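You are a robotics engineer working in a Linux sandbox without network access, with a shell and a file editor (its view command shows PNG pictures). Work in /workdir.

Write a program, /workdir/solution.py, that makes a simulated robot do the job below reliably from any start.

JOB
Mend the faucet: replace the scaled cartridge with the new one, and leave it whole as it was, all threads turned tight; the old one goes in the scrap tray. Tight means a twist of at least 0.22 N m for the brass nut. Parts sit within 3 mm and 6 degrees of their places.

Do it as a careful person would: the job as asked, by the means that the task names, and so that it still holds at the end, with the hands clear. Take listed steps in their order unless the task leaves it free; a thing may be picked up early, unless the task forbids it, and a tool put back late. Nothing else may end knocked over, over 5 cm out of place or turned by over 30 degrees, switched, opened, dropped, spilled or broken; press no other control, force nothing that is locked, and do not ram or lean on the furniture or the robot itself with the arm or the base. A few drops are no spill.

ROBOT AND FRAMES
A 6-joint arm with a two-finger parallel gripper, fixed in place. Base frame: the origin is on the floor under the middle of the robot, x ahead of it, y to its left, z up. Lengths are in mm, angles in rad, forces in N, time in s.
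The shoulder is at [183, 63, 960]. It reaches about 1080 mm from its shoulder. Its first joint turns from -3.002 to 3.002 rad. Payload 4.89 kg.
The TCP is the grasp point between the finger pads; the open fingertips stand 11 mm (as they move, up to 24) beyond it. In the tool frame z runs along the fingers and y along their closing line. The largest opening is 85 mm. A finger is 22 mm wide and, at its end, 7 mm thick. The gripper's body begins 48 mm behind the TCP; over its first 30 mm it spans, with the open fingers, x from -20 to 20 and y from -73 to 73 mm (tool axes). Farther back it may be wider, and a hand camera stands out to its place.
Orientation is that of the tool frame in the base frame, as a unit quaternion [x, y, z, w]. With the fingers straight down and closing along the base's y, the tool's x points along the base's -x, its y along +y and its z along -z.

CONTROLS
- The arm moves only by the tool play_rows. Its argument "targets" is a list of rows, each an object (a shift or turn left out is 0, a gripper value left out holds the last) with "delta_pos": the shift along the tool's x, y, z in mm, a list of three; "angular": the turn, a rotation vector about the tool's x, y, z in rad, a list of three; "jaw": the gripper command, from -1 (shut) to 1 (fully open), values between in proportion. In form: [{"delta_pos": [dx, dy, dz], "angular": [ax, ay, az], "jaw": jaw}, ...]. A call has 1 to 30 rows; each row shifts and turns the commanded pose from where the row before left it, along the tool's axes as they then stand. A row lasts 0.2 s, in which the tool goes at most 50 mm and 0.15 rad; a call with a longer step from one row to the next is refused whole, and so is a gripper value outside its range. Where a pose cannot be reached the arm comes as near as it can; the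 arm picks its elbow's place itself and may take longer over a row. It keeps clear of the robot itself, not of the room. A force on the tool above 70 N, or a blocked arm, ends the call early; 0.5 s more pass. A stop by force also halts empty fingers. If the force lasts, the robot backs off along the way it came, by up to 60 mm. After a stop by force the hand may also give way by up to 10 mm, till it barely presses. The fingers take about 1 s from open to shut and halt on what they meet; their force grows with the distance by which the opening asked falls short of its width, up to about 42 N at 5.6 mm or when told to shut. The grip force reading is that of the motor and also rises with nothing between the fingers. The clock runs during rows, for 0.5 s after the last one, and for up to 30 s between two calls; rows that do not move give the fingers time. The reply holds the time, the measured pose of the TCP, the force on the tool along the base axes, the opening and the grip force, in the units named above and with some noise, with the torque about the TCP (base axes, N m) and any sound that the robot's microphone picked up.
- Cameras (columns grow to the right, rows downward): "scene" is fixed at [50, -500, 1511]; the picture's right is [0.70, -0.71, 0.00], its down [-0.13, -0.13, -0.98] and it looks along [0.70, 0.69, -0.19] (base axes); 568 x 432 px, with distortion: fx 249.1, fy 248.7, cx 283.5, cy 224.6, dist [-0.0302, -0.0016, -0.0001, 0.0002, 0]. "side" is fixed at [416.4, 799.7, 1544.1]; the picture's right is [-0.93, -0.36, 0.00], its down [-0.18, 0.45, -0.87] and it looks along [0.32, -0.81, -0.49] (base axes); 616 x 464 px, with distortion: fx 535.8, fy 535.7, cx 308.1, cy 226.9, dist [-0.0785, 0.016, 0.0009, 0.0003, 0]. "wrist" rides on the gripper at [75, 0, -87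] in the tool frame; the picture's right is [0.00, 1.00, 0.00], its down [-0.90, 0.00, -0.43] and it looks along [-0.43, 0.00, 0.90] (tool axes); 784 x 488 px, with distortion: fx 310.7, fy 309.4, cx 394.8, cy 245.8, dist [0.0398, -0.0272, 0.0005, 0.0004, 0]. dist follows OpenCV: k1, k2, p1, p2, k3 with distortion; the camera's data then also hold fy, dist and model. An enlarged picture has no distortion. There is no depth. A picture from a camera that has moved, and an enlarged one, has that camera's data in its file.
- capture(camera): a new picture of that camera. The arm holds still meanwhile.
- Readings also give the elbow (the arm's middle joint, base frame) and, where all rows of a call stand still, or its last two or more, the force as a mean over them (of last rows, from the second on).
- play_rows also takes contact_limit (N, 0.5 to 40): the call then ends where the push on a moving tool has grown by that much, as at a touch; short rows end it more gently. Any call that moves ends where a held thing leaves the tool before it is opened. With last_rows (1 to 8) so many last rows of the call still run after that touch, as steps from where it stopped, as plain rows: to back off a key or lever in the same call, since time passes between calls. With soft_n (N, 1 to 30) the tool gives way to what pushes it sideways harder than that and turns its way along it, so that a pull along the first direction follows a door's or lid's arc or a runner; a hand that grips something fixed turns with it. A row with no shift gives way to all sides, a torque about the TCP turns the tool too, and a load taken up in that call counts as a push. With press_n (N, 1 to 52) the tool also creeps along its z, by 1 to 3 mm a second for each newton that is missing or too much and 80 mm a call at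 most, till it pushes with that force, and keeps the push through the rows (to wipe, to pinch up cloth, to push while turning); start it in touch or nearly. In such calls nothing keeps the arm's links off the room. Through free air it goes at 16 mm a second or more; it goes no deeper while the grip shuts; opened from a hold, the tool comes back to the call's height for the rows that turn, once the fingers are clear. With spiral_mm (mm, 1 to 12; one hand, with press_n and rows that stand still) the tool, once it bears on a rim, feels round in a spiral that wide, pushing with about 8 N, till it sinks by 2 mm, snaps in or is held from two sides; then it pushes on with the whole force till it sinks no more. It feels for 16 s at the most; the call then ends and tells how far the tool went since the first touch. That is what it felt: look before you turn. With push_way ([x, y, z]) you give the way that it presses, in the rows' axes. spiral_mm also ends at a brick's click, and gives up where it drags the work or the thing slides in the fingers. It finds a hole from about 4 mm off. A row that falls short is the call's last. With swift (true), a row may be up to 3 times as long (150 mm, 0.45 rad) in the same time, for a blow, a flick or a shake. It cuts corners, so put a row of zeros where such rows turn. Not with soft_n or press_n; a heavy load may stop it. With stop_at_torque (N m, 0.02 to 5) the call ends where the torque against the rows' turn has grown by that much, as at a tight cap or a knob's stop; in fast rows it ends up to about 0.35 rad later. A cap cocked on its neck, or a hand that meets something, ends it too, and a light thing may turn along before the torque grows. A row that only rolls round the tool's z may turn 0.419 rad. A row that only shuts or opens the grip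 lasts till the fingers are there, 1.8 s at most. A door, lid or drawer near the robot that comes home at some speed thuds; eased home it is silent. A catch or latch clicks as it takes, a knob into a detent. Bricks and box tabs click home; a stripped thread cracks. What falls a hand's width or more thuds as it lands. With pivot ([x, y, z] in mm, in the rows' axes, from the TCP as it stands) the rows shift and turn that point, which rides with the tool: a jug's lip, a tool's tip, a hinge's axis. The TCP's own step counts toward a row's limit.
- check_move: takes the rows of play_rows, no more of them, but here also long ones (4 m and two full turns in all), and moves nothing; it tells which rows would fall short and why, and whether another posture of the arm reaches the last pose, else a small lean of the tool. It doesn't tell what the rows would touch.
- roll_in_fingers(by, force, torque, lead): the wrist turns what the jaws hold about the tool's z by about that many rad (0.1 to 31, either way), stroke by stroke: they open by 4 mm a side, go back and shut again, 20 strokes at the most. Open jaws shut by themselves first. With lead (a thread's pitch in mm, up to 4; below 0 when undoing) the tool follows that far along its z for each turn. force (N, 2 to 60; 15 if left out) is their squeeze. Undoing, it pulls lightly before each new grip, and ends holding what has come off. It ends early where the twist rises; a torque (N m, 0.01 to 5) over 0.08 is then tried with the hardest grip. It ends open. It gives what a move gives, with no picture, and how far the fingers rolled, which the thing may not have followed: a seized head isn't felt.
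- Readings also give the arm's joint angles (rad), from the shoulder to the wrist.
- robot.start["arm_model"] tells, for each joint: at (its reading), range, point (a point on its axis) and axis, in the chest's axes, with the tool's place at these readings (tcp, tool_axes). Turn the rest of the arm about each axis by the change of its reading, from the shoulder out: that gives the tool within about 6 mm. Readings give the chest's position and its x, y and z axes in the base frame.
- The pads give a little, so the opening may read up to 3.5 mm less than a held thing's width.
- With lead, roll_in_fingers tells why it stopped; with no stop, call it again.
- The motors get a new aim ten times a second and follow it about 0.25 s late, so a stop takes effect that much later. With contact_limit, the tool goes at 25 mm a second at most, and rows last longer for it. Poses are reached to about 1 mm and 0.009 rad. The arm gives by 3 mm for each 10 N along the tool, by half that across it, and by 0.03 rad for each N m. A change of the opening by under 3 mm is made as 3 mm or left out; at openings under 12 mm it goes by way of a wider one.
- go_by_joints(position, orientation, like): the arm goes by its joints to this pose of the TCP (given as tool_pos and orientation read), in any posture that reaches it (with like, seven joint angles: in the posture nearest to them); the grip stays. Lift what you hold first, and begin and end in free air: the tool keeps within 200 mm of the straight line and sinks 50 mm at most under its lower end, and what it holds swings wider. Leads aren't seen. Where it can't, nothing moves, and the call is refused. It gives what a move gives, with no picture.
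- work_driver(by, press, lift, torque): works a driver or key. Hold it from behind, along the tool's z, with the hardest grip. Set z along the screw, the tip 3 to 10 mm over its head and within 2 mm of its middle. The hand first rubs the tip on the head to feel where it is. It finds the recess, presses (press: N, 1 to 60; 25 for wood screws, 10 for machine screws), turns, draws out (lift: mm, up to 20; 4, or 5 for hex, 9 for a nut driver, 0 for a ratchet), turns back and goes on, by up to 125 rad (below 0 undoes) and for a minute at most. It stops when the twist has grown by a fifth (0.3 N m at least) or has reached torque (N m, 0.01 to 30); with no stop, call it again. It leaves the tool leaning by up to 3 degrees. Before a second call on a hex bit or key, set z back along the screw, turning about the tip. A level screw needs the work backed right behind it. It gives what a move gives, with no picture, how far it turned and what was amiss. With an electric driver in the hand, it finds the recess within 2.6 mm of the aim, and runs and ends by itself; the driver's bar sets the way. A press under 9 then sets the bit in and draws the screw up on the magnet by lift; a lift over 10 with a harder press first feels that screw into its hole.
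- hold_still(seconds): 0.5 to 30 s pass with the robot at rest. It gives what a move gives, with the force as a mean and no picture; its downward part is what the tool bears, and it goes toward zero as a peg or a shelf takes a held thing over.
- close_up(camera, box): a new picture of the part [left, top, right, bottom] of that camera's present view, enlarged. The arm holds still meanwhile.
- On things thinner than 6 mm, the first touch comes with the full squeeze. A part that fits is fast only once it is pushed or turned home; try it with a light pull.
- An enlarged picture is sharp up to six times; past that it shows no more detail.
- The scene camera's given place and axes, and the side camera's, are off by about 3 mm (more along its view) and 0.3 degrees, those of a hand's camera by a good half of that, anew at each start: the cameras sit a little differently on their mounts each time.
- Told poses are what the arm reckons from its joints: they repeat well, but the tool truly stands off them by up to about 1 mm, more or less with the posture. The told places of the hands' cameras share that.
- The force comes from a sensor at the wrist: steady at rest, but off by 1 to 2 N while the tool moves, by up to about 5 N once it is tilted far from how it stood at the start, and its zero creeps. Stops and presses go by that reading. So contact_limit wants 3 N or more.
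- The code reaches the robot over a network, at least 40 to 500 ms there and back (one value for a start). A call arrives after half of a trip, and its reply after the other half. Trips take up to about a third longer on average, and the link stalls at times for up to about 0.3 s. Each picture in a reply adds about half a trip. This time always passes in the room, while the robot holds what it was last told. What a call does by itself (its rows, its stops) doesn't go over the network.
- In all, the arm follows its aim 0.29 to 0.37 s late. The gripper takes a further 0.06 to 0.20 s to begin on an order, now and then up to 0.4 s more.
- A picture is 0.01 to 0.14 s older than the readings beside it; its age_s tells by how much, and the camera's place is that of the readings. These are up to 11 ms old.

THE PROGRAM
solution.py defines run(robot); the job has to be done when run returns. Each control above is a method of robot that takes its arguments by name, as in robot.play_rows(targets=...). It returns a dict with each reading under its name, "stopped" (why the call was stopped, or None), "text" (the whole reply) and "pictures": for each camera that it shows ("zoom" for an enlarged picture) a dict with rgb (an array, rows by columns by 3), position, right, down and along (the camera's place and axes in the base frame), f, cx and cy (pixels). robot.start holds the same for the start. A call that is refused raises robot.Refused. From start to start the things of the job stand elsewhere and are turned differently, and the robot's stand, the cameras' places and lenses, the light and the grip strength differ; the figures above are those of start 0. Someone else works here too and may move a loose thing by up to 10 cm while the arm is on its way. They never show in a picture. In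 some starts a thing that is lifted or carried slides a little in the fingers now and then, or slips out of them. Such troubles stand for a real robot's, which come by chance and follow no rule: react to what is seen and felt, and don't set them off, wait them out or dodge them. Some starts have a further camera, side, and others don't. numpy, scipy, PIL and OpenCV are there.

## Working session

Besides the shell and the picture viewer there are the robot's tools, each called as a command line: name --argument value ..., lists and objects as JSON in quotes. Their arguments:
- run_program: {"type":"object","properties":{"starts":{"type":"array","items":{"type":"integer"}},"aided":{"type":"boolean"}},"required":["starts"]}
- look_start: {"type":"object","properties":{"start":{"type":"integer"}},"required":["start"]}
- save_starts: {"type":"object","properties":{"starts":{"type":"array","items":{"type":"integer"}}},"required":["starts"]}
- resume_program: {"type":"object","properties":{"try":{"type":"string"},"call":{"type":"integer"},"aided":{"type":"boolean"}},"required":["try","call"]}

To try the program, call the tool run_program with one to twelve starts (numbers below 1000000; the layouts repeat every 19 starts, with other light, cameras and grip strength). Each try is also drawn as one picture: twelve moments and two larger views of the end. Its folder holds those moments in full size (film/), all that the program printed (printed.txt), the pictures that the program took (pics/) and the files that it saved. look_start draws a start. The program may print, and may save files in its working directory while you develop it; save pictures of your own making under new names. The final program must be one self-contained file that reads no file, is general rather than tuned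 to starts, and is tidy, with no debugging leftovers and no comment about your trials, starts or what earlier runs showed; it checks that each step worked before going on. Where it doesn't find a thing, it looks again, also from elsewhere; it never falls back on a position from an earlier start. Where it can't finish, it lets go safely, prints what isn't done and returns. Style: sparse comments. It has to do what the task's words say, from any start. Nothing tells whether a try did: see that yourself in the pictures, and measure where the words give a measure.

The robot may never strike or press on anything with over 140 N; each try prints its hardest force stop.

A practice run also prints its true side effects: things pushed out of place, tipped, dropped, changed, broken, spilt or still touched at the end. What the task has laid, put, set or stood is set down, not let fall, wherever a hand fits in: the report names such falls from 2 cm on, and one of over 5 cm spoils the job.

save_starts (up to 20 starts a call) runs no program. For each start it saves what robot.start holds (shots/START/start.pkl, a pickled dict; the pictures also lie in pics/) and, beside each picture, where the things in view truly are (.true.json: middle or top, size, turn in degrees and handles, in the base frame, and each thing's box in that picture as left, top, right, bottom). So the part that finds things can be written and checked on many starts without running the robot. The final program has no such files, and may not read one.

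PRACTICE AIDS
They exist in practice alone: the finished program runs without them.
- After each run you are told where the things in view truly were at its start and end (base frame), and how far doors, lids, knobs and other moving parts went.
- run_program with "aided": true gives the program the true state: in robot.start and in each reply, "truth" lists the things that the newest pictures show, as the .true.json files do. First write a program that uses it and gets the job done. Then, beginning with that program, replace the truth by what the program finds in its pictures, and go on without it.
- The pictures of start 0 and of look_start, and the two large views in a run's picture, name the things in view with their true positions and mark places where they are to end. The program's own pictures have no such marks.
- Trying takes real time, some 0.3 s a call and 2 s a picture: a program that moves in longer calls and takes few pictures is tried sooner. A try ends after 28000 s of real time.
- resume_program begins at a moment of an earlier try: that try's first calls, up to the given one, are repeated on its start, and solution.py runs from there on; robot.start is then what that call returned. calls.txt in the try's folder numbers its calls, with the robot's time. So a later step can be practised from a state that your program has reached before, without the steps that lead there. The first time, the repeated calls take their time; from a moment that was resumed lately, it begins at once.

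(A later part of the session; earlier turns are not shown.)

```bash
cd /workdir; ls; wc -l src/*.py; cat src/a_geo.py
```

```text
__pycache__
aided1.py
core.py
dev.py
ds.py
ds2.py
dv.py
dv2.py
exp_drop.py
exp_fault.py
exp_geo.py
harness.py
hl.sh
last.sh
lay.py
lib.py
mk.sh
mont.py
mounts.pkl
my
ortho.py
ov.py
pics
pv.py
runs
shots
show.py
solution.py
src
st.py
start0
t1.py
t10.py
t11.py
t12.py
t13.py
t14.py
t15.py
t16.py
t17.py
t18.py
t19.py
t2.py
t20.py
t21.py
t22.py
t23.py
t24.py
t25.py
t3.py
t4.py
t5.py
t6.py
t7.py
t8.py
t9.py
tune.py
vis.py
  226 src/a_geo.py
  167 src/b_vis.py
  111 src/c_det.py
  119 src/d_arm.py
  130 src/e_room.py
  438 src/f_job.py
 1191 total
"""Replaces a faucet's cartridge, guided by the wrist camera and the wrist's force sensor."""
from contextlib import suppress
from functools import cached_property
from itertools import product

import cv2
import numpy as np
from scipy.optimize import least_squares
from scipy.spatial.transform import Rotation

UP = np.array([0.0, 0.0, 1.0])


def unit(angle):
    return np.stack([np.cos(angle), np.sin(angle), 0.0 * angle], -1)


def heading(v):
    return np.arctan2(v[..., 1], v[..., 0])


def wrap(angle, period=2 * np.pi):
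    return (angle + period / 2) % period - period / 2


def turned(rotvec):
    return Rotation.from_rotvec(rotvec).as_matrix()


def facing(yaw, pitch=0.0):
    """Tool axes with the fingers down and the camera's side toward yaw; pitch raises the camera."""
    return turned(yaw * UP) @ turned([0, -pitch, 0]) * [1, -1, -1]


def at(xy, z):
    return np.array([xy[0], xy[1], z], float)


def apart(a, b):
    return np.hypot(a[..., 0] - b[..., 0], a[..., 1] - b[..., 1])


def lattice(xs, ys, z=0.0):
    return np.dstack(np.broadcast_arrays(*np.meshgrid(xs, ys), float(z)))


class Pose:
    def __init__(self, pos, axes=np.eye(3)):
        self.pos, self.axes = np.array(pos, float), np.array(axes, float)

    def __mul__(self, other):
        return Pose(self.place(other.pos), self.axes @ other.axes)

    def __add__(self, shift):
        return Pose(self.pos + shift, self.axes)

    def inverse(self):
        return Pose(-self.pos @ self.axes, self.axes.T)

    def place(self, points):
        return self.pos + points @ self.axes.T

    def local(self, points):
        return (points - self.pos) @ self.axes

    def back(self, distance):
        return self + -distance * self.axes[:, 2]

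    def spun(self, angle):
        return Pose(self.pos, self.axes @ turned(angle * UP))

    def level_with(self, z):
        return Pose(at(self.pos, z), self.axes)

    @property
    def tilt(self):
        return np.arccos(np.clip(self.axes[2, 2], -1, 1))


class Block:
    """An obstacle: a box whose plan is grown by a radius."""

    def __init__(self, pose, half, radius=0.0):
        self.pose, self.half, self.radius = pose, np.array(half, float), radius

    def moved(self, pose):
        return Block(pose * self.pose, self.half, self.radius)

    def corners(self):
        return self.pose.place(np.array(list(product((-1, 1), repeat=3))) * (self.half + [self.radius, self.radius, 0]))

    def gap(self, points):
        out = np.abs(self.pose.local(points)) - self.half
        sideways = np.hypot(*np.maximum(np.moveaxis(out[..., :2], -1, 0), 0)) + np.minimum(out[..., :2].max(-1), 0)
        return np.maximum(sideways - self.radius, out[..., 2] * (HEIGHT_WEIGHT if abs(self.pose.axes[2, 2]) > 0.99 else 1))


HEIGHT_WEIGHT, ROUNDING = 3, 2.2


def fingertip(opening):
    return np.interp(opening, [10, 25, 40, 55, 70, 85], [24.4, 24.1, 22.5, 20.1, 16.4, 11])


def hand_points(closed, opened):
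    """The outside of the hand in the tool frame, while its fingers sweep between two openings."""
    tip, inner, outer = fingertip(closed), closed / 2, opened / 2
    fingers = [(inner, tip), (outer + 7, tip), (outer + 13, tip - 7), (outer + 13, tip - 22), (outer + 14, tip - 37),
               (outer + 33, tip - 44), (72, -70), (20, -50)]
    points = [(x, side * y, z) for y, z in fingers for x in (-11, 0, 11) for side in (-1, 1)]
    fittings = [(-20, -50), (20, -50), (-55, -85), (-55, -120), (65, -95), (88, -85), (98, -106)]
    points += [(x, y, z) for x, z in fittings for y in (-14, 14)]
    points += [r * unit(k * np.pi / 4) + z * UP for r, z in ((39, -104), (39, -150), (50, -200), (65, -250)) for k in range(8)]
    return np.array(points, float)


def grasps(width, azimuths, pitches, band, bite=7.5):
    """Tool poses in a part's frame; the leading corner of the fingers reaches the far end of the band on its axis."""
    poses = []
    for azimuth, pitch in product(np.radians(azimuths), np.radians(pitches)):
        corner = bite * abs(np.cos(pitch)) + 11 * abs(np.sin(pitch))
        centre = band[0] + corner if np.cos(pitch) > 0 else band[1] - corner
        poses.append(Pose(centre * UP, facing(azimuth, pitch)).back(fingertip(width) - bite))
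    return poses


class Part:
    """A solid of revolution, given by its profile (r, z), with its foot at the origin and its axis along z."""

    def __init__(self, name, profile, creases, seat=0, width=0, holds=(), sides=48, handle=None):
        self.name, self.seat, self.width, self.holds, self.sides, self.handle = name, seat, width, holds, sides, handle
        self.hub = Part(name, profile, creases) if handle else self
        self.period = 2 * np.pi / (1 if handle else sides)
        # Let go of at 35 degrees, the lever tips onto its foot by itself.
        self.rests = np.radians([0, 35, 90, 180] if handle else [0, 90, 180])
        self.righting = [hold for hold in holds if abs(hold.tilt - np.radians(105 if handle else 135)) < 0.1]
        profile = np.array(profile, float)
        self.radius, self.height = profile.max(0)
        self.middle = self.height / 2 * UP
        self.blocks = [Block(Pose(self.middle), self.middle, self.radius)] + [handle] * bool(handle)
        self.section = np.zeros((400, 160), np.uint8)
        cv2.fillPoly(self.section, [np.int32(np.round(profile * 5 + [0, 10]))], 1)
        self.section = cv2.erode(self.section, np.ones((3, 3), np.uint8))
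        samples = []
        for a, b, first, second in self.lines(profile, creases):
            length = np.linalg.norm(b - a)
            count = max(1, round(length / 3))
            samples += [(a + (b - a) * (i + 0.5) / count, (b - a) / length, first, second) for i in range(count)]
        self.points, self.tangents, self.first, self.second = np.moveaxis(samples, 1, 0)
        self.corners = np.vstack([block.corners() for block in self.blocks])

    def lines(self, profile, creases):
        """The mesh's edges, each with the normals of its two faces. Creases show from every side."""
        def spun(rz, k):
            return rz[0] * unit(2 * np.pi * k / self.sides) + rz[1] * UP

        faces = (np.roll(profile, -1, 0) - profile)[:, ::-1] * [1, -1]
        for i, (vertex, following) in enumerate(zip(profile, np.roll(profile, -1, 0))):
            stride = 1 if self.sides < 48 or vertex[0] > 15 else 2
            for k in range(0, self.sides, stride) if vertex[0] else ():
                pair = spun(faces[i - 1], k + stride / 2), spun(faces[i], k + stride / 2)
                yield spun(vertex, k), spun(vertex, k + stride), *((UP, -UP) if i in creases else pair)
            for k in range(self.sides) if faces[i][0] > 1.5 else ():
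                yield spun(vertex, k), spun(following, k), spun(faces[i], k - 0.5), spun(faces[i], k + 0.5)
        if self.handle:
            (x, y, z), frame = self.handle.half - ROUNDING, self.handle.pose
            for a, b, angle in product((-1, 1), (-1, 1), np.radians([0, 30, 60, 90])):
                before, out, after = unit(np.clip(angle + np.radians([-15, 0, 15]), 0, np.pi / 2))[:, :2] * [a, b]
                long = np.array([[0, 1, 0], [0, 0, 1]]), [-x, a * y, b * z], [x, a * y, b * z]
                end = np.array([[1, 0, 0], [0, 0, 1]]), [x, -y, b * z], [x, y, b * z]
                for plane, *corners in (long, end)[:1 + (a > 0)]:
                    yield *frame.place(corners + ROUNDING * out @ plane), *[before, after] @ plane @ frame.axes.T

    def solid(self, p):
        pitch = 2 * np.pi / self.sides
        r = np.hypot(p[..., 0], p[..., 1]) * np.cos(np.arctan2(p[..., 1], p[..., 0]) % pitch - pitch / 2) / np.cos(pitch / 2)
        inside = self.section[np.clip(p[..., 2] * 5 + 10.5, 0, 399).astype(int), np.minimum(r * 5 + 0.5, 159).astype(int)] > 0
        return inside | (self.handle.gap(p) < -1) if self.handle else inside

    def outline(self, view, pose):
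        """The points of the edges that show in a view, and the edges' normals in the picture."""
        sight = pose.local(view.pose.pos) - self.points
        edge = np.flatnonzero((sight * self.first).sum(1) * (sight * self.second).sum(1) < 0)
        sight = sight[edge] / np.linalg.norm(sight[edge], axis=1, keepdims=True)
        rays = pose.place(self.points[edge, None] + sight[:, None] * np.geomspace(0.8, 60, 30)[:, None])
        hidden = np.any([part.solid(place.local(rays)) for part, place in [(self, pose), *view.screens]], axis=2)
        edge = edge[~(hidden.any(0) if (~hidden.any(0)).sum() > 20 else hidden[0])]
        points = pose.place(self.points[edge])
        pixels = view.pixel(points)
        way = view.pixel(pose.place(self.points[edge] + self.tangents[edge])) - pixels
        length = np.linalg.norm(way, axis=1)
        keep = np.flatnonzero(length > 0.4 * length.max())
        crowded = np.triu(apart(pixels[keep], pixels[keep, None]) < 0.6 * length.max(), 1)
        keep = keep[~crowded.any(0)]
        return points[keep], way[keep, ::-1] * [1, -1] / length[keep, None]

    def resting(self, axes, spot):
        """The pose with these axes that has the middle above the spot and the lowest point level with it."""
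        return Pose(spot - at(axes @ self.middle, (self.points @ axes[2]).min()), axes)

    def attitudes(self):
        """The ways that it can lie on a flat top."""
        if self.handle:
            rests = [np.eye(3), turned([0, -0.11, 0]) @ turned([np.pi, 0, 0])]
            rests += [turned([0, 0.15, 0]) @ turned([roll, 0, 0]) for roll in (-np.pi / 2, np.pi / 2)]
            return [turned(yaw * UP) @ rest for rest in rests for yaw in np.arange(0, 6.28, 0.07)]
        side = turned([0, np.pi / 2, 0]) @ turned(np.pi / self.sides * UP)
        ends = [np.eye(3), turned([np.pi, 0, 0])][:1 + (self.height < 50)]
        spins = np.arange(0, self.period, 0.14)
        return [turned(yaw * UP) @ end for end in ends for yaw in spins] + [turned(yaw * UP) @ side for yaw in np.arange(0, 6.28, 0.1)]


AROUND, PITCHES = np.arange(0, 360, 30), np.arange(-180, 180, 15)
CARTRIDGE = dict(profile=[(0, 0), (16, 0), (17.3, 1.5), (17.3, 32), (16.2, 33.5), (12, 33.5), (12, 53.8), (11, 55), (5, 55), (5, 72.5), (4, 74), (0, 74)],
                 creases=[5], seat=78, width=23.6, holds=grasps(23.6, AROUND, PITCHES[abs(PITCHES) <= 90], (38, 60)))
BODY = Part('faucet', [(17.8, 0), (26, 0), (26, 34), (20.5, 34), (20.5, 52), (17.8, 52)], [], seat=60)
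OLD = Part('scaled cartridge', **CARTRIDGE)
NEW = Part('new cartridge', **CARTRIDGE)
NUT = Part('brass nut', [(21.5, 0), (23.9, 0), (24, 19.4), (23.5, 23), (12.5, 23), (12.7, 15.5), (21.5, 15.5)], [0, 1, 3, 4, 5],
           seat=96, width=46.4, holds=grasps(46.4, AROUND + 15, PITCHES, (4, 19)), sides=12)
DOME = Part('dome', [(25, 0), (27.5, 0), (27.4, 24.5), (24, 30.8), (17, 32), (13.4, 32), (13.4, 30), (21, 29.5), (25, 24)], [0, 1, 5],
            seat=94, width=54.8, holds=grasps(54.8, AROUND, PITCHES, (5, 26)))
LEVER = Part('lever', [(0, 17), (6.8, 17), (6.8, 0), (20, 0), (20, 20.4), (16.7, 25.5), (0, 25.5)], [2, 3, 5],
             seat=135, width=40, handle=Block(Pose([49.9, 0, 27], turned([0, -0.19, 0])), [36.6, 6.8, 3.3]),
             holds=[hold for hold in grasps(40, (0, 180), PITCHES, (3, 21)) if hold.pos[0] < 11]
             + grasps(40, (90, 270), (-135, -75, 75, 135), (-9.5, 15.5), bite=5))
```

```bash
cd /workdir; cat src/b_vis.py
```

```text
class View:
    def __init__(self, picture, mount):
        self.rgb = picture['rgb']
        self.f = np.array([picture['f'], picture.get('fy', picture['f'])])
        self.c = np.array([picture['cx'], picture['cy']])
        if 'dist' in picture:
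            matrix = np.array([[self.f[0], 0, self.c[0]], [0, self.f[1], self.c[1]], [0, 0, 1]])
            self.rgb = cv2.undistort(self.rgb, matrix, np.array(picture['dist'], float))
        self.told = Pose(picture['position'], np.column_stack([picture['right'], picture['down'], picture['along']]))
        self.screens = []
        self.remount(mount)

    def remount(self, mount):
        self.pose = self.told * Pose(mount[:3], turned(mount[3:]))

    def pixel(self, points):
        v = self.pose.local(points)
        return self.c + self.f * v[..., :2] / np.maximum(v[..., 2:], 1)

    def point(self, pixel, z):
        v = (np.asarray(pixel) - self.c) / self.f
        ray = np.concatenate([v, np.ones_like(v[..., :1])], -1) @ self.pose.axes.T
        return self.pose.pos + ray * (z - self.pose.pos[2]) / np.minimum(ray[..., 2:], -1e-3)

    def scale(self, points):
        return self.f[0] / self.pose.local(points)[..., 2]

    def flat(self, grid):
        """The picture spread over a grid of points, and which of them it shows clear of the fingers."""
        pixels = self.pixel(grid).astype(np.float32)
        shown = (pixels > 3).all(-1) & (pixels < np.subtract(self.rgb.shape[1::-1], 4)).all(-1)
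        return cv2.remap(self.rgb, pixels, None, cv2.INTER_LINEAR), shown & (pixels[..., 1] < self.c[1] + 0.14 * self.f[1])

    @cached_property
    def tensor(self):
        image = cv2.GaussianBlur(np.log(self.rgb.astype(np.float32) + 20), (0, 0), 1.3)
        gx, gy = cv2.Sobel(image, -1, 1, 0), cv2.Sobel(image, -1, 0, 1)
        tensor = np.dstack([(gx * gx).sum(2), (gx * gy).sum(2), (gy * gy).sum(2)])
        tensor /= np.clip(np.percentile(tensor[..., 0] + tensor[..., 2], 30), 5e-4, 1e-2)
        energy = tensor[..., :1] + tensor[..., 2:]
        # Edges amid the slab's speckles count for little.
        amid = speckle(tensor / (1 + energy / 30), int(self.f[0] / 22) | 1) > 2.5
        return tensor + 0.2 * energy * amid[..., None] * np.float32([1, 0, 1])

    @cached_property
    def nearness(self):
        """For 12 directions, how near each pixel is to an edge that has this normal."""
        maps = [cv2.GaussianBlur(edge_quality(self.tensor, unit(k * np.pi / 12))[1].astype(np.float32), (0, 0), 1) for k in range(12)]
        maps = [cv2.GaussianBlur(cv2.dilate(m, np.ones((5, 5))), (0, 0), 2.5) for m in maps]
        return np.pad([(m - 0.7 * cv2.blur(m, (51, 51)))[1:-1, 1:-1] for m in maps], ((0, 0), (1, 1), (1, 1)))


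def speckle(tensor, window):
    """How much the surroundings of each pixel vary in every direction."""
    xx, xy, yy = np.moveaxis(cv2.blur(tensor, (window, window)), -1, 0)
    return cv2.erode((xx + yy) / 2 - np.hypot((xx - yy) / 2, xy), np.ones((window + 6, window + 6)))


def edge_quality(tensor, normals):
    """Gradient strength along the normals, and how much it is like an edge (0 to 1)."""
    xx, xy, yy = np.moveaxis(tensor, -1, 0)
    nx, ny = normals[..., 0], normals[..., 1]
    across = np.maximum(xx * nx * nx + 2 * xy * nx * ny + yy * ny * ny, 0)
    return np.sqrt(across), across / (across + 12 * np.abs(xx + yy - across) + 8)


def match(view, points, normals, tolerance):
    """For each point: the offset (mm) of the likeliest edge along its normal, and how good that edge is."""
    scale = view.scale(points)[:, None]
    reach = min(np.ceil(2.5 * tolerance * abs(scale.mean())) + 1, 80)
    steps = np.arange(-reach, reach + 1)
    pixels = (view.pixel(points)[:, None] + steps[:, None] * normals[:, None]).astype(np.float32)
    strength, quality = edge_quality(cv2.remap(view.tensor, pixels, None, cv2.INTER_LINEAR), normals[:, None])
    left, mid, right = strength[:, :-2], strength[:, 1:-1], strength[:, 2:]
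    offset = (steps[1:-1] + np.clip((right - left) / np.maximum(4 * mid - 2 * left - 2 * right, 1e-6), -0.5, 0.5)) / scale
    merit = quality[:, 1:-1] * (mid > left) * (mid >= right) * np.exp(-0.5 * (offset / tolerance) ** 2)
    pick = np.arange(len(points)), np.argmax(merit * mid ** 0.3, 1)
    return offset[pick], merit[pick]


def refine(part, views, pose, slack, tolerances=(2, 1.4, 1, 0.7, 0.5, 0.4, 0.3, 0.3)):
    """Pulls a pose onto the edges in the views and scores it. slack: the shifts and turns to expect (6 x 6)."""
    drift = 0.4 * (len(views) > 1)
    moved = np.zeros(6 + 2 * len(views))
    for tolerance in tolerances:
        found = []
        centre = pose.place(part.middle)
        for k, view in enumerate(views):
            own, sideways = slice(6 + 2 * k, 8 + 2 * k), drift * view.pose.axes[:, :2]
            points, normals = part.outline(view, pose + sideways @ moved[own])
            offset, merit = match(view, points, normals, tolerance)
            v = view.pose.local(points)
            way = np.column_stack([normals, -(normals * v[:, :2]).sum(1) / v[:, 2]]) @ view.pose.axes.T
            row = np.zeros((len(points), len(moved)))
            row[:, :6], row[:, own] = np.hstack([way, np.cross(points - centre, way)]) @ slack, way @ sideways
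            found.append((row, offset, merit, normals))
        rows, gaps, merits, normals = (np.concatenate(column) for column in zip(*found))
        weighed = rows.T * merits / (2 * tolerance) ** 2
        step = np.linalg.solve(weighed @ rows + np.eye(len(moved)), weighed @ gaps - moved)
        moved += step
        shift, turn = np.split(slack @ step[:6], 2)
        axes = turned(turn) @ pose.axes
        pose = Pose(centre + shift - axes @ part.middle, axes)
    weakest = np.linalg.eigvals(np.linalg.solve(normals.T @ normals + np.eye(2), normals.T * merits @ normals)).real.min()
    pose.parts = merits.mean(), weakest, 0.004 * moved[6:] @ moved[6:], len(merits)
    return (merits.mean() + weakest) / 2 - 0.004 * moved[6:] @ moved[6:], pose


def scan(part, views, pose, shifts):
    """The shift that lays the outline best on the edges in the views: its score and the shifted pose."""
    scores = 0
    for view in views:
        points, normals = part.outline(view, pose)
        some = np.linspace(0, len(points) - 1, 70).astype(int)
        bins = np.round(np.arctan2(normals[some, 1], normals[some, 0]) / np.pi * 12).astype(int) % 12
        v = np.float32(view.pose.local(points[some])) + np.float32(shifts @ view.pose.axes)[:, None]
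        x, y = (np.clip(view.c[k] + 0.5 + view.f[k] * v[..., k] / v[..., 2], 0, view.rgb.shape[1 - k] - 1).astype(int) for k in (0, 1))
        scores = scores + view.nearness[bins, y, x].mean(1)
    return scores.max(), pose + shifts[scores.argmax()]


def square(half, step):
    return lattice(*[np.arange(-half, half + 1, step)] * 2).reshape(-1, 3)


def best(scored, count=1):
    return sorted(scored, key=lambda entry: -entry[0])[:count]


RESTING = np.diag([4, 4, 0.3, 0.004, 0.004, 0.15])
SEATED = np.diag([1, 1, 2, 0.02, 0.02, 0.15])
FREE = np.diag([4, 4, 4, 0.15, 0.15, 0.15])
IN_HAND = np.diag([1.5, 0.2, 4, 0.02, 0.03, 0.02])


def locate(part, views, spot, levels):
    """Score and pose of the part, however it lies within about 45 mm of the spot. It is likeliest to rest on a level."""
    resting, free = [], []
    for first in views:
        rough = [scan(part, [first], part.resting(axes, spot), square(45, 2.5)) for axes in part.attitudes()]
        kept = []
        for _, pose in best(rough, len(rough)):
            if sum(abs(pose.tilt - other.tilt) < 0.5 for other in kept) < 5:
                kept.append(pose)
        for pose in kept:
            ray = pose.place(part.middle) - first.pose.pos
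            ray /= ray[2]
            resting += [scan(part, views, pose + (level - spot[2]) * ray, square(4, 2)) for level in levels]
            free.append(scan(part, views, pose, np.vstack([square(2, 2) + rise * ray for rise in np.arange(-30, 45, 1.5)])))
    resting = best((refine(part, views, pose, RESTING) for _, pose in best(resting, 10)), 2)
    free = best((refine(part, views, pose, FREE) for _, pose in best(free, 10) + resting), 3)
    free = best(refine(part, views, pose, FREE) for _, pose in free)
    return free[0] if not resting or free[0][0] > resting[0][0] + 0.14 else resting[0]


def locate_leaning(part, views, spot):
    """Like locate, but slower and for any attitude: the part may lean on something or hang from it."""
    ways = [turned(yaw * UP) @ turned([0, tilt, 0]) for tilt in np.arange(0, 3.1, 0.22)
            for yaw in np.linspace(0, 2 * np.pi, 1 + int(28 * np.sin(tilt)), endpoint=False)]
    shifts = np.vstack([square(45, 3) + rise * UP for rise in np.arange(-12, 49, 3)])
    rough = [scan(part.hub, views, Pose(spot + 12 * UP - axes @ part.middle, axes), shifts) for axes in ways]
    hubs = best((refine(part.hub, views, pose, FREE) for _, pose in best(rough, 30)), 8)
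    spun = [scan(part, views, pose.spun(spin), square(2, 2)) for _, pose in hubs for spin in np.arange(0, part.period, 0.07)]
    poses = best((refine(part, views, pose, FREE) for _, pose in best(spun, 10)), 3)
    return best(refine(part, views, pose, FREE) for _, pose in poses)[0]
```

```bash
cd /workdir; cat src/c_det.py src/d_arm.py
```

```text
def blobs(mask, least):
    """The pixels of each patch in a mask, largest first."""
    _, labels, stats, _ = cv2.connectedComponentsWithStats(mask.astype(np.uint8))
    order = 1 + np.argsort(-stats[1:, 4])
    return [np.argwhere(labels == k)[:, ::-1] for k in order[:40] if stats[k, 4] >= least]


def tones(rgb, blur=0.8):
    return np.moveaxis(np.log(cv2.GaussianBlur(rgb.astype(np.float32), (0, 0), blur) + 8), 2, 0)


def is_red(r, g, b):
    return (r - g > 0.65) & (g - b < 0.45 * (r - g))


def is_blue(r, g, b):
    return b - r > 0.2


def find_slab(view, z):
    """The most speckled place in the view: the granite slab under the faucet."""
    grid = lattice(*[np.arange(-500, 500, 2)] * 2) + view.point([view.c[0], 0.7 * view.c[1]], z)
    rgb, shown = view.flat(grid)
    grey = tones(rgb, 0.3).mean(0)
    gx, gy = cv2.Sobel(grey, -1, 1, 0), cv2.Sobel(grey, -1, 0, 1)
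    xx, xy, yy = (cv2.blur(m, (9, 9)) for m in (gx * gx, gx * gy, gy * gy))
    speckle = cv2.erode(((xx + yy) / 2 - np.hypot((xx - yy) / 2, xy)) * shown, np.ones((17, 17)))
    return grid[speckle >= 0.3 * speckle.max()].mean(0)


def find_logo(view, expected):
    """The pixels at the middles of the blue and the red mark on the lever, which is about the expected point."""
    colours, pairs = tones(view.rgb), []
    for blue, red in product(blobs(is_blue(*colours), 12), blobs(is_red(*colours), 12)):
        size = np.sqrt((len(red) + len(blue)) / 2)
        odd = abs(np.log(len(red) / len(blue))) + 2 * abs(np.log((apart(red.mean(0), blue.mean(0)) + 1e-3) / size))
        if odd < 0.9 and 3.5 < size / view.scale(expected) < 10 and apart(view.point(red.mean(0), expected[2]), expected) < 160:
            pairs.append((-odd, np.array([blue.mean(0), red.mean(0)])))
    return best(pairs)[0][1] if pairs else None


def solve_mount(sights, guess, top=None):
    """From sights of the logo: the camera's offset on its mount, the logo's place and the lever's heading."""
    def misfit(q):
        side = 3.34 * unit(q[9] + np.pi / 2)
        out = [q[:3] / 1.5, q[3:6] / 0.003, [] if top is None else [(q[8] - top) / 0.2]]
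        for view, pixels in sights:
            view.remount(q[:6])
            out.append((view.pixel(np.array([q[6:9] - side, q[6:9] + side])) - pixels).ravel() / view.f[0] / 0.0008)
        return np.concatenate(out)

    fit = least_squares(misfit, np.r_[np.zeros(6), guess], x_scale=[1] * 3 + [0.005] * 3 + [1] * 3 + [0.1], loss='soft_l1')
    return fit.x[:6], fit.x[6:9], fit.x[9]


def find_tray(view, bench):
    """The pose of the red tray, with x along its length."""
    for pixels in blobs(is_red(*tones(view.rgb)), 500)[:3]:
        centre, sides, angle = cv2.minAreaRect(np.float32(view.point(pixels, bench + 17)[:, :2]))
        if 155 < max(sides) < 215 and 110 < min(sides) < 165:
            return Pose(at(centre, bench), turned(np.radians(angle + 90 * (sides[1] > sides[0])) * UP))
    return None


def blue_spots(view, bench):
    return [view.point(pixels.mean(0), bench + 17) for pixels in blobs(is_blue(*tones(view.rgb)), 60)]


def blue_body(part, view, pose):
    x, y = np.clip(view.pixel(pose.place(12 * UP + square(6, 3))), 0, np.subtract(view.rgb.shape[1::-1], 1)).astype(int).T
    return is_blue(*tones(view.rgb)[:, y, x]).mean() > 0.3


def changed_spots(before, after, grid):
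    """The places on the grid where two views from one pose differ."""
    (old, shown), (new, _) = before.flat(grid), after.flat(grid)
    old, new = np.moveaxis(tones(old, 0.6), 0, 2), np.moveaxis(tones(new, 0.6), 0, 2)
    new = new - np.median((new - old)[shown], 0)
    near = np.ones((3, 3))
    excess = np.maximum(new - cv2.dilate(old, near), cv2.erode(old, near) - new).clip(0, 0.3).max(2) * shown
    excess, spots = cv2.GaussianBlur(excess, (0, 0), 6), []
    while excess.max() > 0.03 and len(spots) < 12:
        spots.append(grid[np.unravel_index(excess.argmax(), excess.shape)])
        excess[np.linalg.norm(grid - spots[-1], axis=2) < 45] = 0
    return spots


def slab_marks(view, faucet):
    """The speckles on the slab's top that show in a view: where they are in the faucet's frame, and their descriptors."""
    grid = lattice(np.arange(-160, 220, 0.5), np.arange(-160, 160, 0.5), SLAB)
    rgb, shown = view.flat(faucet.place(grid))
    keys, descriptors = cv2.SIFT_create(2500).detectAndCompute(cv2.cvtColor(rgb, cv2.COLOR_RGB2GRAY), shown.astype(np.uint8))
    return np.float32([key.pt for key in keys]).reshape(-1, 2) * 0.5 - 160, descriptors


def slab_motion(reference, marks):
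    """The slab's shift and turn in the faucet's frame since the reference was taken, or None if it is not recognised."""
    if min(len(reference[0]), len(marks[0])) < 30:
        return None
    pairs = [a for a, b in cv2.BFMatcher().knnMatch(reference[1], marks[1], k=2) if a.distance < 0.75 * b.distance]
    old, new = reference[0][[a.queryIdx for a in pairs]], marks[0][[a.trainIdx for a in pairs]]
    on_slab = (np.abs(old - [30, 0]) < [97, 62]).all(1)
    if on_slab.sum() < 30:
        return None
    matrix, agree = cv2.estimateAffinePartial2D(old[on_slab], new[on_slab], ransacReprojThreshold=0.7)
    return Pose(at(matrix[:, 2], 0), turned(heading(matrix[:, 0]) * UP)) if agree.sum() >= 25 else None


SLAB = 38.5


SHOULDER, REACH, ROLL = np.array([60.0, 0.0, 960.0]), 812, np.radians(150)


def posture(tool):
    """For tool poses: the arm's bearing, its stretch, the last joint's angle and the height of the wrist's inner joint."""
    x, _, z = tool.axes.T
    wrist = tool.pos - 242 * z - SHOULDER
    bearing = heading(wrist) - np.arcsin(134 / np.maximum(apart(wrist, UP), 134))
    side = unit(bearing + np.pi / 2)
    link = np.cross(z, side)
    link /= np.linalg.norm(link, axis=-1, keepdims=True)
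    joint = wrist - 100 * link - 134 * side
    return bearing, np.linalg.norm(joint, axis=-1), np.arctan2(np.cross(x, link) @ z, -link @ x), joint[..., 2] + SHOULDER[2]


def outward(point):
    return unit(heading(point - SHOULDER))


def within_reach(tool):
    for _ in range(4):
        tool = tool + -max(posture(tool)[1] - REACH, 0) * outward(tool.pos)
    return tool


def upright(point, roll=0.0):
    """The tool pose with the fingers down and the last joint at roll."""
    return Pose(point, facing(posture(Pose(point, facing(0)))[0] + np.pi - roll))


def overview(bearing):
    return Pose(SHOULDER + 520 * unit(bearing) + 330 * UP, facing(bearing + np.pi, -0.3))


def coordinates(tool):
    """Place, yaw and lean. A straight line in these never takes the last joint past its limits."""
    lean = np.cross(-UP, tool.axes[:, 2])
    lean *= (np.pi - tool.tilt) / max(np.linalg.norm(lean), 1e-9)
    bearing, _, roll, _ = posture(tool)
    near = bearing + np.pi - roll
    return np.r_[tool.pos, near + wrap(heading(turned(-lean) @ tool.axes[:, 0]) - near), lean[:2]]


def posed(c):
    return Pose(c[:3], turned([c[4], c[5], 0]) @ facing(c[3]))


def route(start, goal, step, turn):
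    a, b = coordinates(start), coordinates(goal)
    count = np.ceil(max(np.linalg.norm((b - a)[:3]) / step, np.linalg.norm((b - a)[3:]) / turn))
    return [posed(c) for c in np.linspace(a, b, max(int(count), 1) + 1)]


class Arm:
    def __init__(self, robot):
        self.robot, self.reading, self.mount, self.heard = robot, robot.start, np.zeros(6), ''
        self.aim = self.pose
        self.lens = View(robot.start['pictures']['wrist'], self.mount)
        self.camera = self.pose.inverse() * self.lens.told

    @property
    def pose(self):
        return Pose(self.reading['tool_pos'], Rotation.from_quat(self.reading['orientation']).as_matrix())

    @property
    def opening(self):
        return self.reading['opening']

    @property
    def roll(self):
        return self.reading['joint angles'][-1]

    @property
    def gripping(self):
        return self.opening > 5 and self.reading['grasp_force'] > 7

    @property
    def snapped(self):
        return self.heard.rfind('snap') > self.heard.rfind('pop')

    def play(self, rows, **limits):
        """Plays rows and tells why they stopped, if they did."""
        for i in range(0, len(rows), 30):
            self.reading = self.robot.play_rows(targets=rows[i:i + 30], **limits)
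            self.heard += str(self.reading.get('heard') or '')
            stopped = self.reading['stopped'] or 'out of reach' in self.reading['text'] and 'a pose was out of reach'
            if stopped:
                self.aim = self.pose
                return stopped
        return None

    def go(self, goal, step=32, turn=0.14, loaded=False, **limits):
        """Goes straight to a pose, drawn in where that is too far out. A loaded hand stands off its aim."""
        poses = [self.aim] + [within_reach(pose) for pose in route(self.aim, goal, step, turn)[1:]]
        moves = [a.inverse() * b for a, b in zip(poses, poses[1:])]
        stopped = self.play([{'delta_pos': move.pos.round(4).tolist(),
                              'angular': Rotation.from_matrix(move.axes).as_rotvec().round(6).tolist()} for move in moves], **limits)
        if stopped and "row's line" in stopped:
            way = poses[-1].pos - poses[0].pos
            self.aim = poses[0] + way * (way @ (self.pose.pos - poses[0].pos)) / (way @ way)
        elif not stopped:
            self.aim = poses[-1] if loaded else posed(0.7 * coordinates(poses[-1]) + 0.3 * coordinates(self.pose))
        return stopped

    def set_jaws(self, opening):
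        self.play([{'jaw': float(np.clip(opening / 42.5 - 1, -1, 1))}])

    def look(self, point=None, half=60):
        """A picture from the wrist; given a point, enlarged to about half (mm) above and below it."""
        if point is None:
            return View(self.robot.capture(camera='wrist')['pictures']['wrist'], self.mount)
        self.lens.pose = self.pose * self.camera
        size = np.array(self.lens.rgb.shape[1::-1])
        half = size * np.clip(half * self.lens.scale(point) / size[1], 0.08, 0.5)
        centre = np.clip(self.lens.pixel(point), half, size - half)
        box = np.r_[centre - half, centre + half].astype(int).tolist()
        return View(self.robot.close_up(camera='wrist', box=box)['pictures']['zoom'], self.mount)
```

```bash
cd /workdir; cat src/e_room.py
```

```text
APPROACH, PLAY, LEAN, CELL, TRAY_FLOOR = 55, 12, 1.1, 3, 4
SLAB_BLOCK = Block(Pose([30, 0, SLAB / 2]), [100, 64, SLAB / 2])
FAUCET_BLOCKS = [SLAB_BLOCK, Block(Pose([0, 0, 47]), [0, 0, 47], 27), Block(Pose([0, 0, 103]), [0, 0, 9], 20.5),
                 Block(Pose([100, 0, 86], turned([0, -0.32, 0])), [80, 12, 12]), Block(Pose([186, 0, 100]), [0, 0, 22], 13)]
TRAY_BLOCKS = [Block(Pose([side * x, side * y, 14]), half) for x, y, half in ((83, 0, [2, 62, 14]), (0, 60.5, [85, 2, 14]))
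               for side in (-1, 1)]


def aligned(hold):
    return hold.tilt > np.pi - 0.2


class Room:
    """What is known of the bench and the things on it. The faucet's frame is on its axis, on the bench, with x along the spout."""

    def __init__(self, faucet):
        self.faucet, self.bench, self.tray = faucet, faucet.pos[2], None
        self.seated, self.lying, self.obstacles = [OLD, NUT, DOME, LEVER], {}, []
        self.grid = lattice(*[np.arange(-600, 600, CELL)] * 2) + faucet.pos
        self.bare = self.clearing = self.slab_reference = None

    def map_bench(self, views):
        """Notes how far each place is from anything that lacks the colour of the bench around the faucet."""
        ring = (apart(self.grid, self.faucet.pos) < 190) & (SLAB_BLOCK.moved(self.faucet).gap(self.grid) > 25)
        seen = odd = False
        for view in views:
            rgb, shown = view.flat(self.grid)
            chroma = np.moveaxis(np.diff(tones(rgb, 1.2), axis=0), 0, 2)
            seen, odd = seen | shown, odd | shown & (np.abs(chroma - np.median(chroma[ring & shown], 0)).max(2) > 0.06)
        bare = cv2.morphologyEx(np.uint8(seen & ~odd), cv2.MORPH_CLOSE, np.ones((3, 3)))
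        self.bare = CELL * cv2.distanceTransform(bare, cv2.DIST_L2, 5)
        _, labels = cv2.connectedComponents(np.uint8(self.bare > 35))
        self.clearing = labels == 1 + np.bincount(labels[apart(self.grid, self.faucet.pos) < 300])[1:].argmax()

    def follow_faucet(self, view):
        """The slab is not fixed to the bench, and may creep when the nut is turned."""
        marks = slab_marks(view, self.faucet)
        self.slab_reference = self.slab_reference or marks
        self.faucet = self.faucet * (slab_motion(self.slab_reference, marks) or Pose(0 * UP))

    def seat(self, part):
        return self.faucet + part.seat * UP

    def screens(self, part):
        return [(other, self.seat(other)) for other in [BODY, *self.seated[:1]] if other is not part]

    def on_faucet(self, pose):
        return apart(pose.pos, self.faucet.pos) < 25 and pose.pos[2] > self.bench + BODY.seat

    def in_tray(self, points):
        return (np.abs(self.tray.local(points)[..., :2]) < [81, 58]).all(-1)

    def level(self, points):
        on_slab = SLAB_BLOCK.moved(self.faucet).gap(points * [1, 1, 0] + (self.bench + 1) * UP) < 0
        return self.bench + SLAB * on_slab + TRAY_FLOOR * self.in_tray(points)

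    def margin(self, points):
        x, y = np.moveaxis(np.clip((points - self.grid[0, 0])[..., :2] / CELL, 0, len(self.grid) - 1).astype(int), -1, 0)
        return self.bare[y, x]

    def clearance(self, points, skip=None):
        placed = [(FAUCET_BLOCKS, self.faucet)] + [(TRAY_BLOCKS, self.tray)] * bool(self.tray)
        placed += [(part.blocks, self.seat(part)) for part in self.seated if part is not skip]
        placed += [(part.blocks, pose) for part, pose in self.lying.items() if part is not skip]
        blocks = [block.moved(pose) for blocks, pose in placed for block in blocks] + self.obstacles
        return np.min([block.gap(points).min(-1) for block in blocks], 0)

    def cruise(self, tools, body):
        """The least height at which a body in the tool frame passes over everything along these poses."""
        z = self.bench + 90 - min((body @ tool.axes[2]).min() for tool in tools)
        while self.clearance(np.vstack([within_reach(tool.level_with(z)).place(body) for tool in tools])) < 16 * HEIGHT_WEIGHT:
            z += 4
        return z

    def merit(self, part, tool, shifts=0 * UP):
        """How well the hand fits around a part at tool poses, and when shifted from them; -inf where it does not."""
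        _, stretch, roll, wrist = posture(tool + 30 * UP)
        hand = hand_points(part.width, part.width + PLAY) @ tool.axes.T
        points = tool.pos[..., None, :] + (hand[:, None] + shifts).reshape(-1, 3)
        gap, heights, lean = self.clearance(points, part), points[..., 2] - self.bench, np.pi - tool.tilt
        fits = (gap > 2) & (heights.min(-1) > 1) & (260 < stretch) & (stretch < REACH) & (abs(roll) < ROLL) & (lean < LEAN)
        in_clutter = ((self.margin(points) == 0) & (heights < 45)).sum(-1).clip(0, 40)
        merit = np.minimum(gap, 30) - 30 * lean ** 2 - 2 * abs(roll) - 0.3 * in_clutter
        return np.where(fits & (wrist > self.bench + 120), merit, -np.inf)

    def choose_hold(self, part, pose, for_fitting):
        """The best hold on a part. For fitting: one along its axis, or else one that lets it be put down more upright."""
        holds = [(self.access(part, pose * hold), hold) for hold in part.holds if (pose * hold).tilt > np.pi - LEAN]
        holds = [(merit + 100 * aligned(hold), hold) for merit, hold in holds if merit > -np.inf]
        if for_fitting and not any(aligned(hold) for _, hold in holds):
            for tilt in part.rests:
                plans = [(merit + self.rest(part, hold, self.bench_spots(), tilt)[0], hold) for merit, hold in best(holds, 40)]
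                if plans and best(plans)[0][0] > -np.inf:
                    return best(plans)[0][1]
        return best(holds)[0][1] if holds else None

    def access(self, part, tool):
        back = -APPROACH * tool.axes[:, 2]
        return self.merit(part, tool, np.array([0 * UP, back / 2, back, back + 40 * UP, back + 80 * UP]))

    def bench_spots(self):
        return self.grid[::8, ::8][self.clearing[::8, ::8]]

    def tray_spots(self):
        return self.tray.place(lattice(np.arange(-50, 51, 10), np.arange(-30, 31, 10), TRAY_FLOOR).reshape(-1, 3))

    def choose_rest(self, part, hold, spots):
        """The best pose among the spots to put a held part down in, as upright as the hold allows."""
        rests = (self.rest(part, hold, spots, tilt) for tilt in part.rests)
        return next((pose for merit, pose in rests if merit > -np.inf), None)

    def rest(self, part, hold, spots, tilt):
        """Merit and pose of the best place to put a held part down at a tilt. On its side, it must be easy to stand up from there."""
        detour = 0.05 * apart(spots, self.faucet.pos) + 0.1 * np.maximum(apart(spots, SHOULDER) - 830, 0)
        options = [(-np.inf, None)]
        for lean, yaw in product({-tilt, tilt}, np.radians(AROUND)):
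            rest = part.resting(turned(yaw * UP) @ turned(lean * hold.axes[:, 1]), spots)
            if (rest * hold).tilt > np.pi - LEAN and not (part.handle and abs(rest.axes[2, 0]) > 0.3):
                points = rest.pos[:, None] + part.corners @ rest.axes.T
                gap = self.clearance(points, part)
                merit = self.merit(part, rest * hold) + np.minimum(gap, 40) + 20 * np.log(self.margin(points).min(1).clip(1, 75))
                merit = np.where(gap > 5, merit - detour, -np.inf)
                if tilt == np.pi / 2:
                    onward = [self.merit(part, rest * other) for other in part.righting if abs((rest * other).axes[2, 1]) < 0.2
                              and (rest * other).tilt > np.pi - LEAN]
                    merit += np.max(onward + [np.full(len(spots), -100)], 0)
                options.append((merit.max(), Pose(rest.pos[merit.argmax()], rest.axes)))
        return best(options)[0]
```

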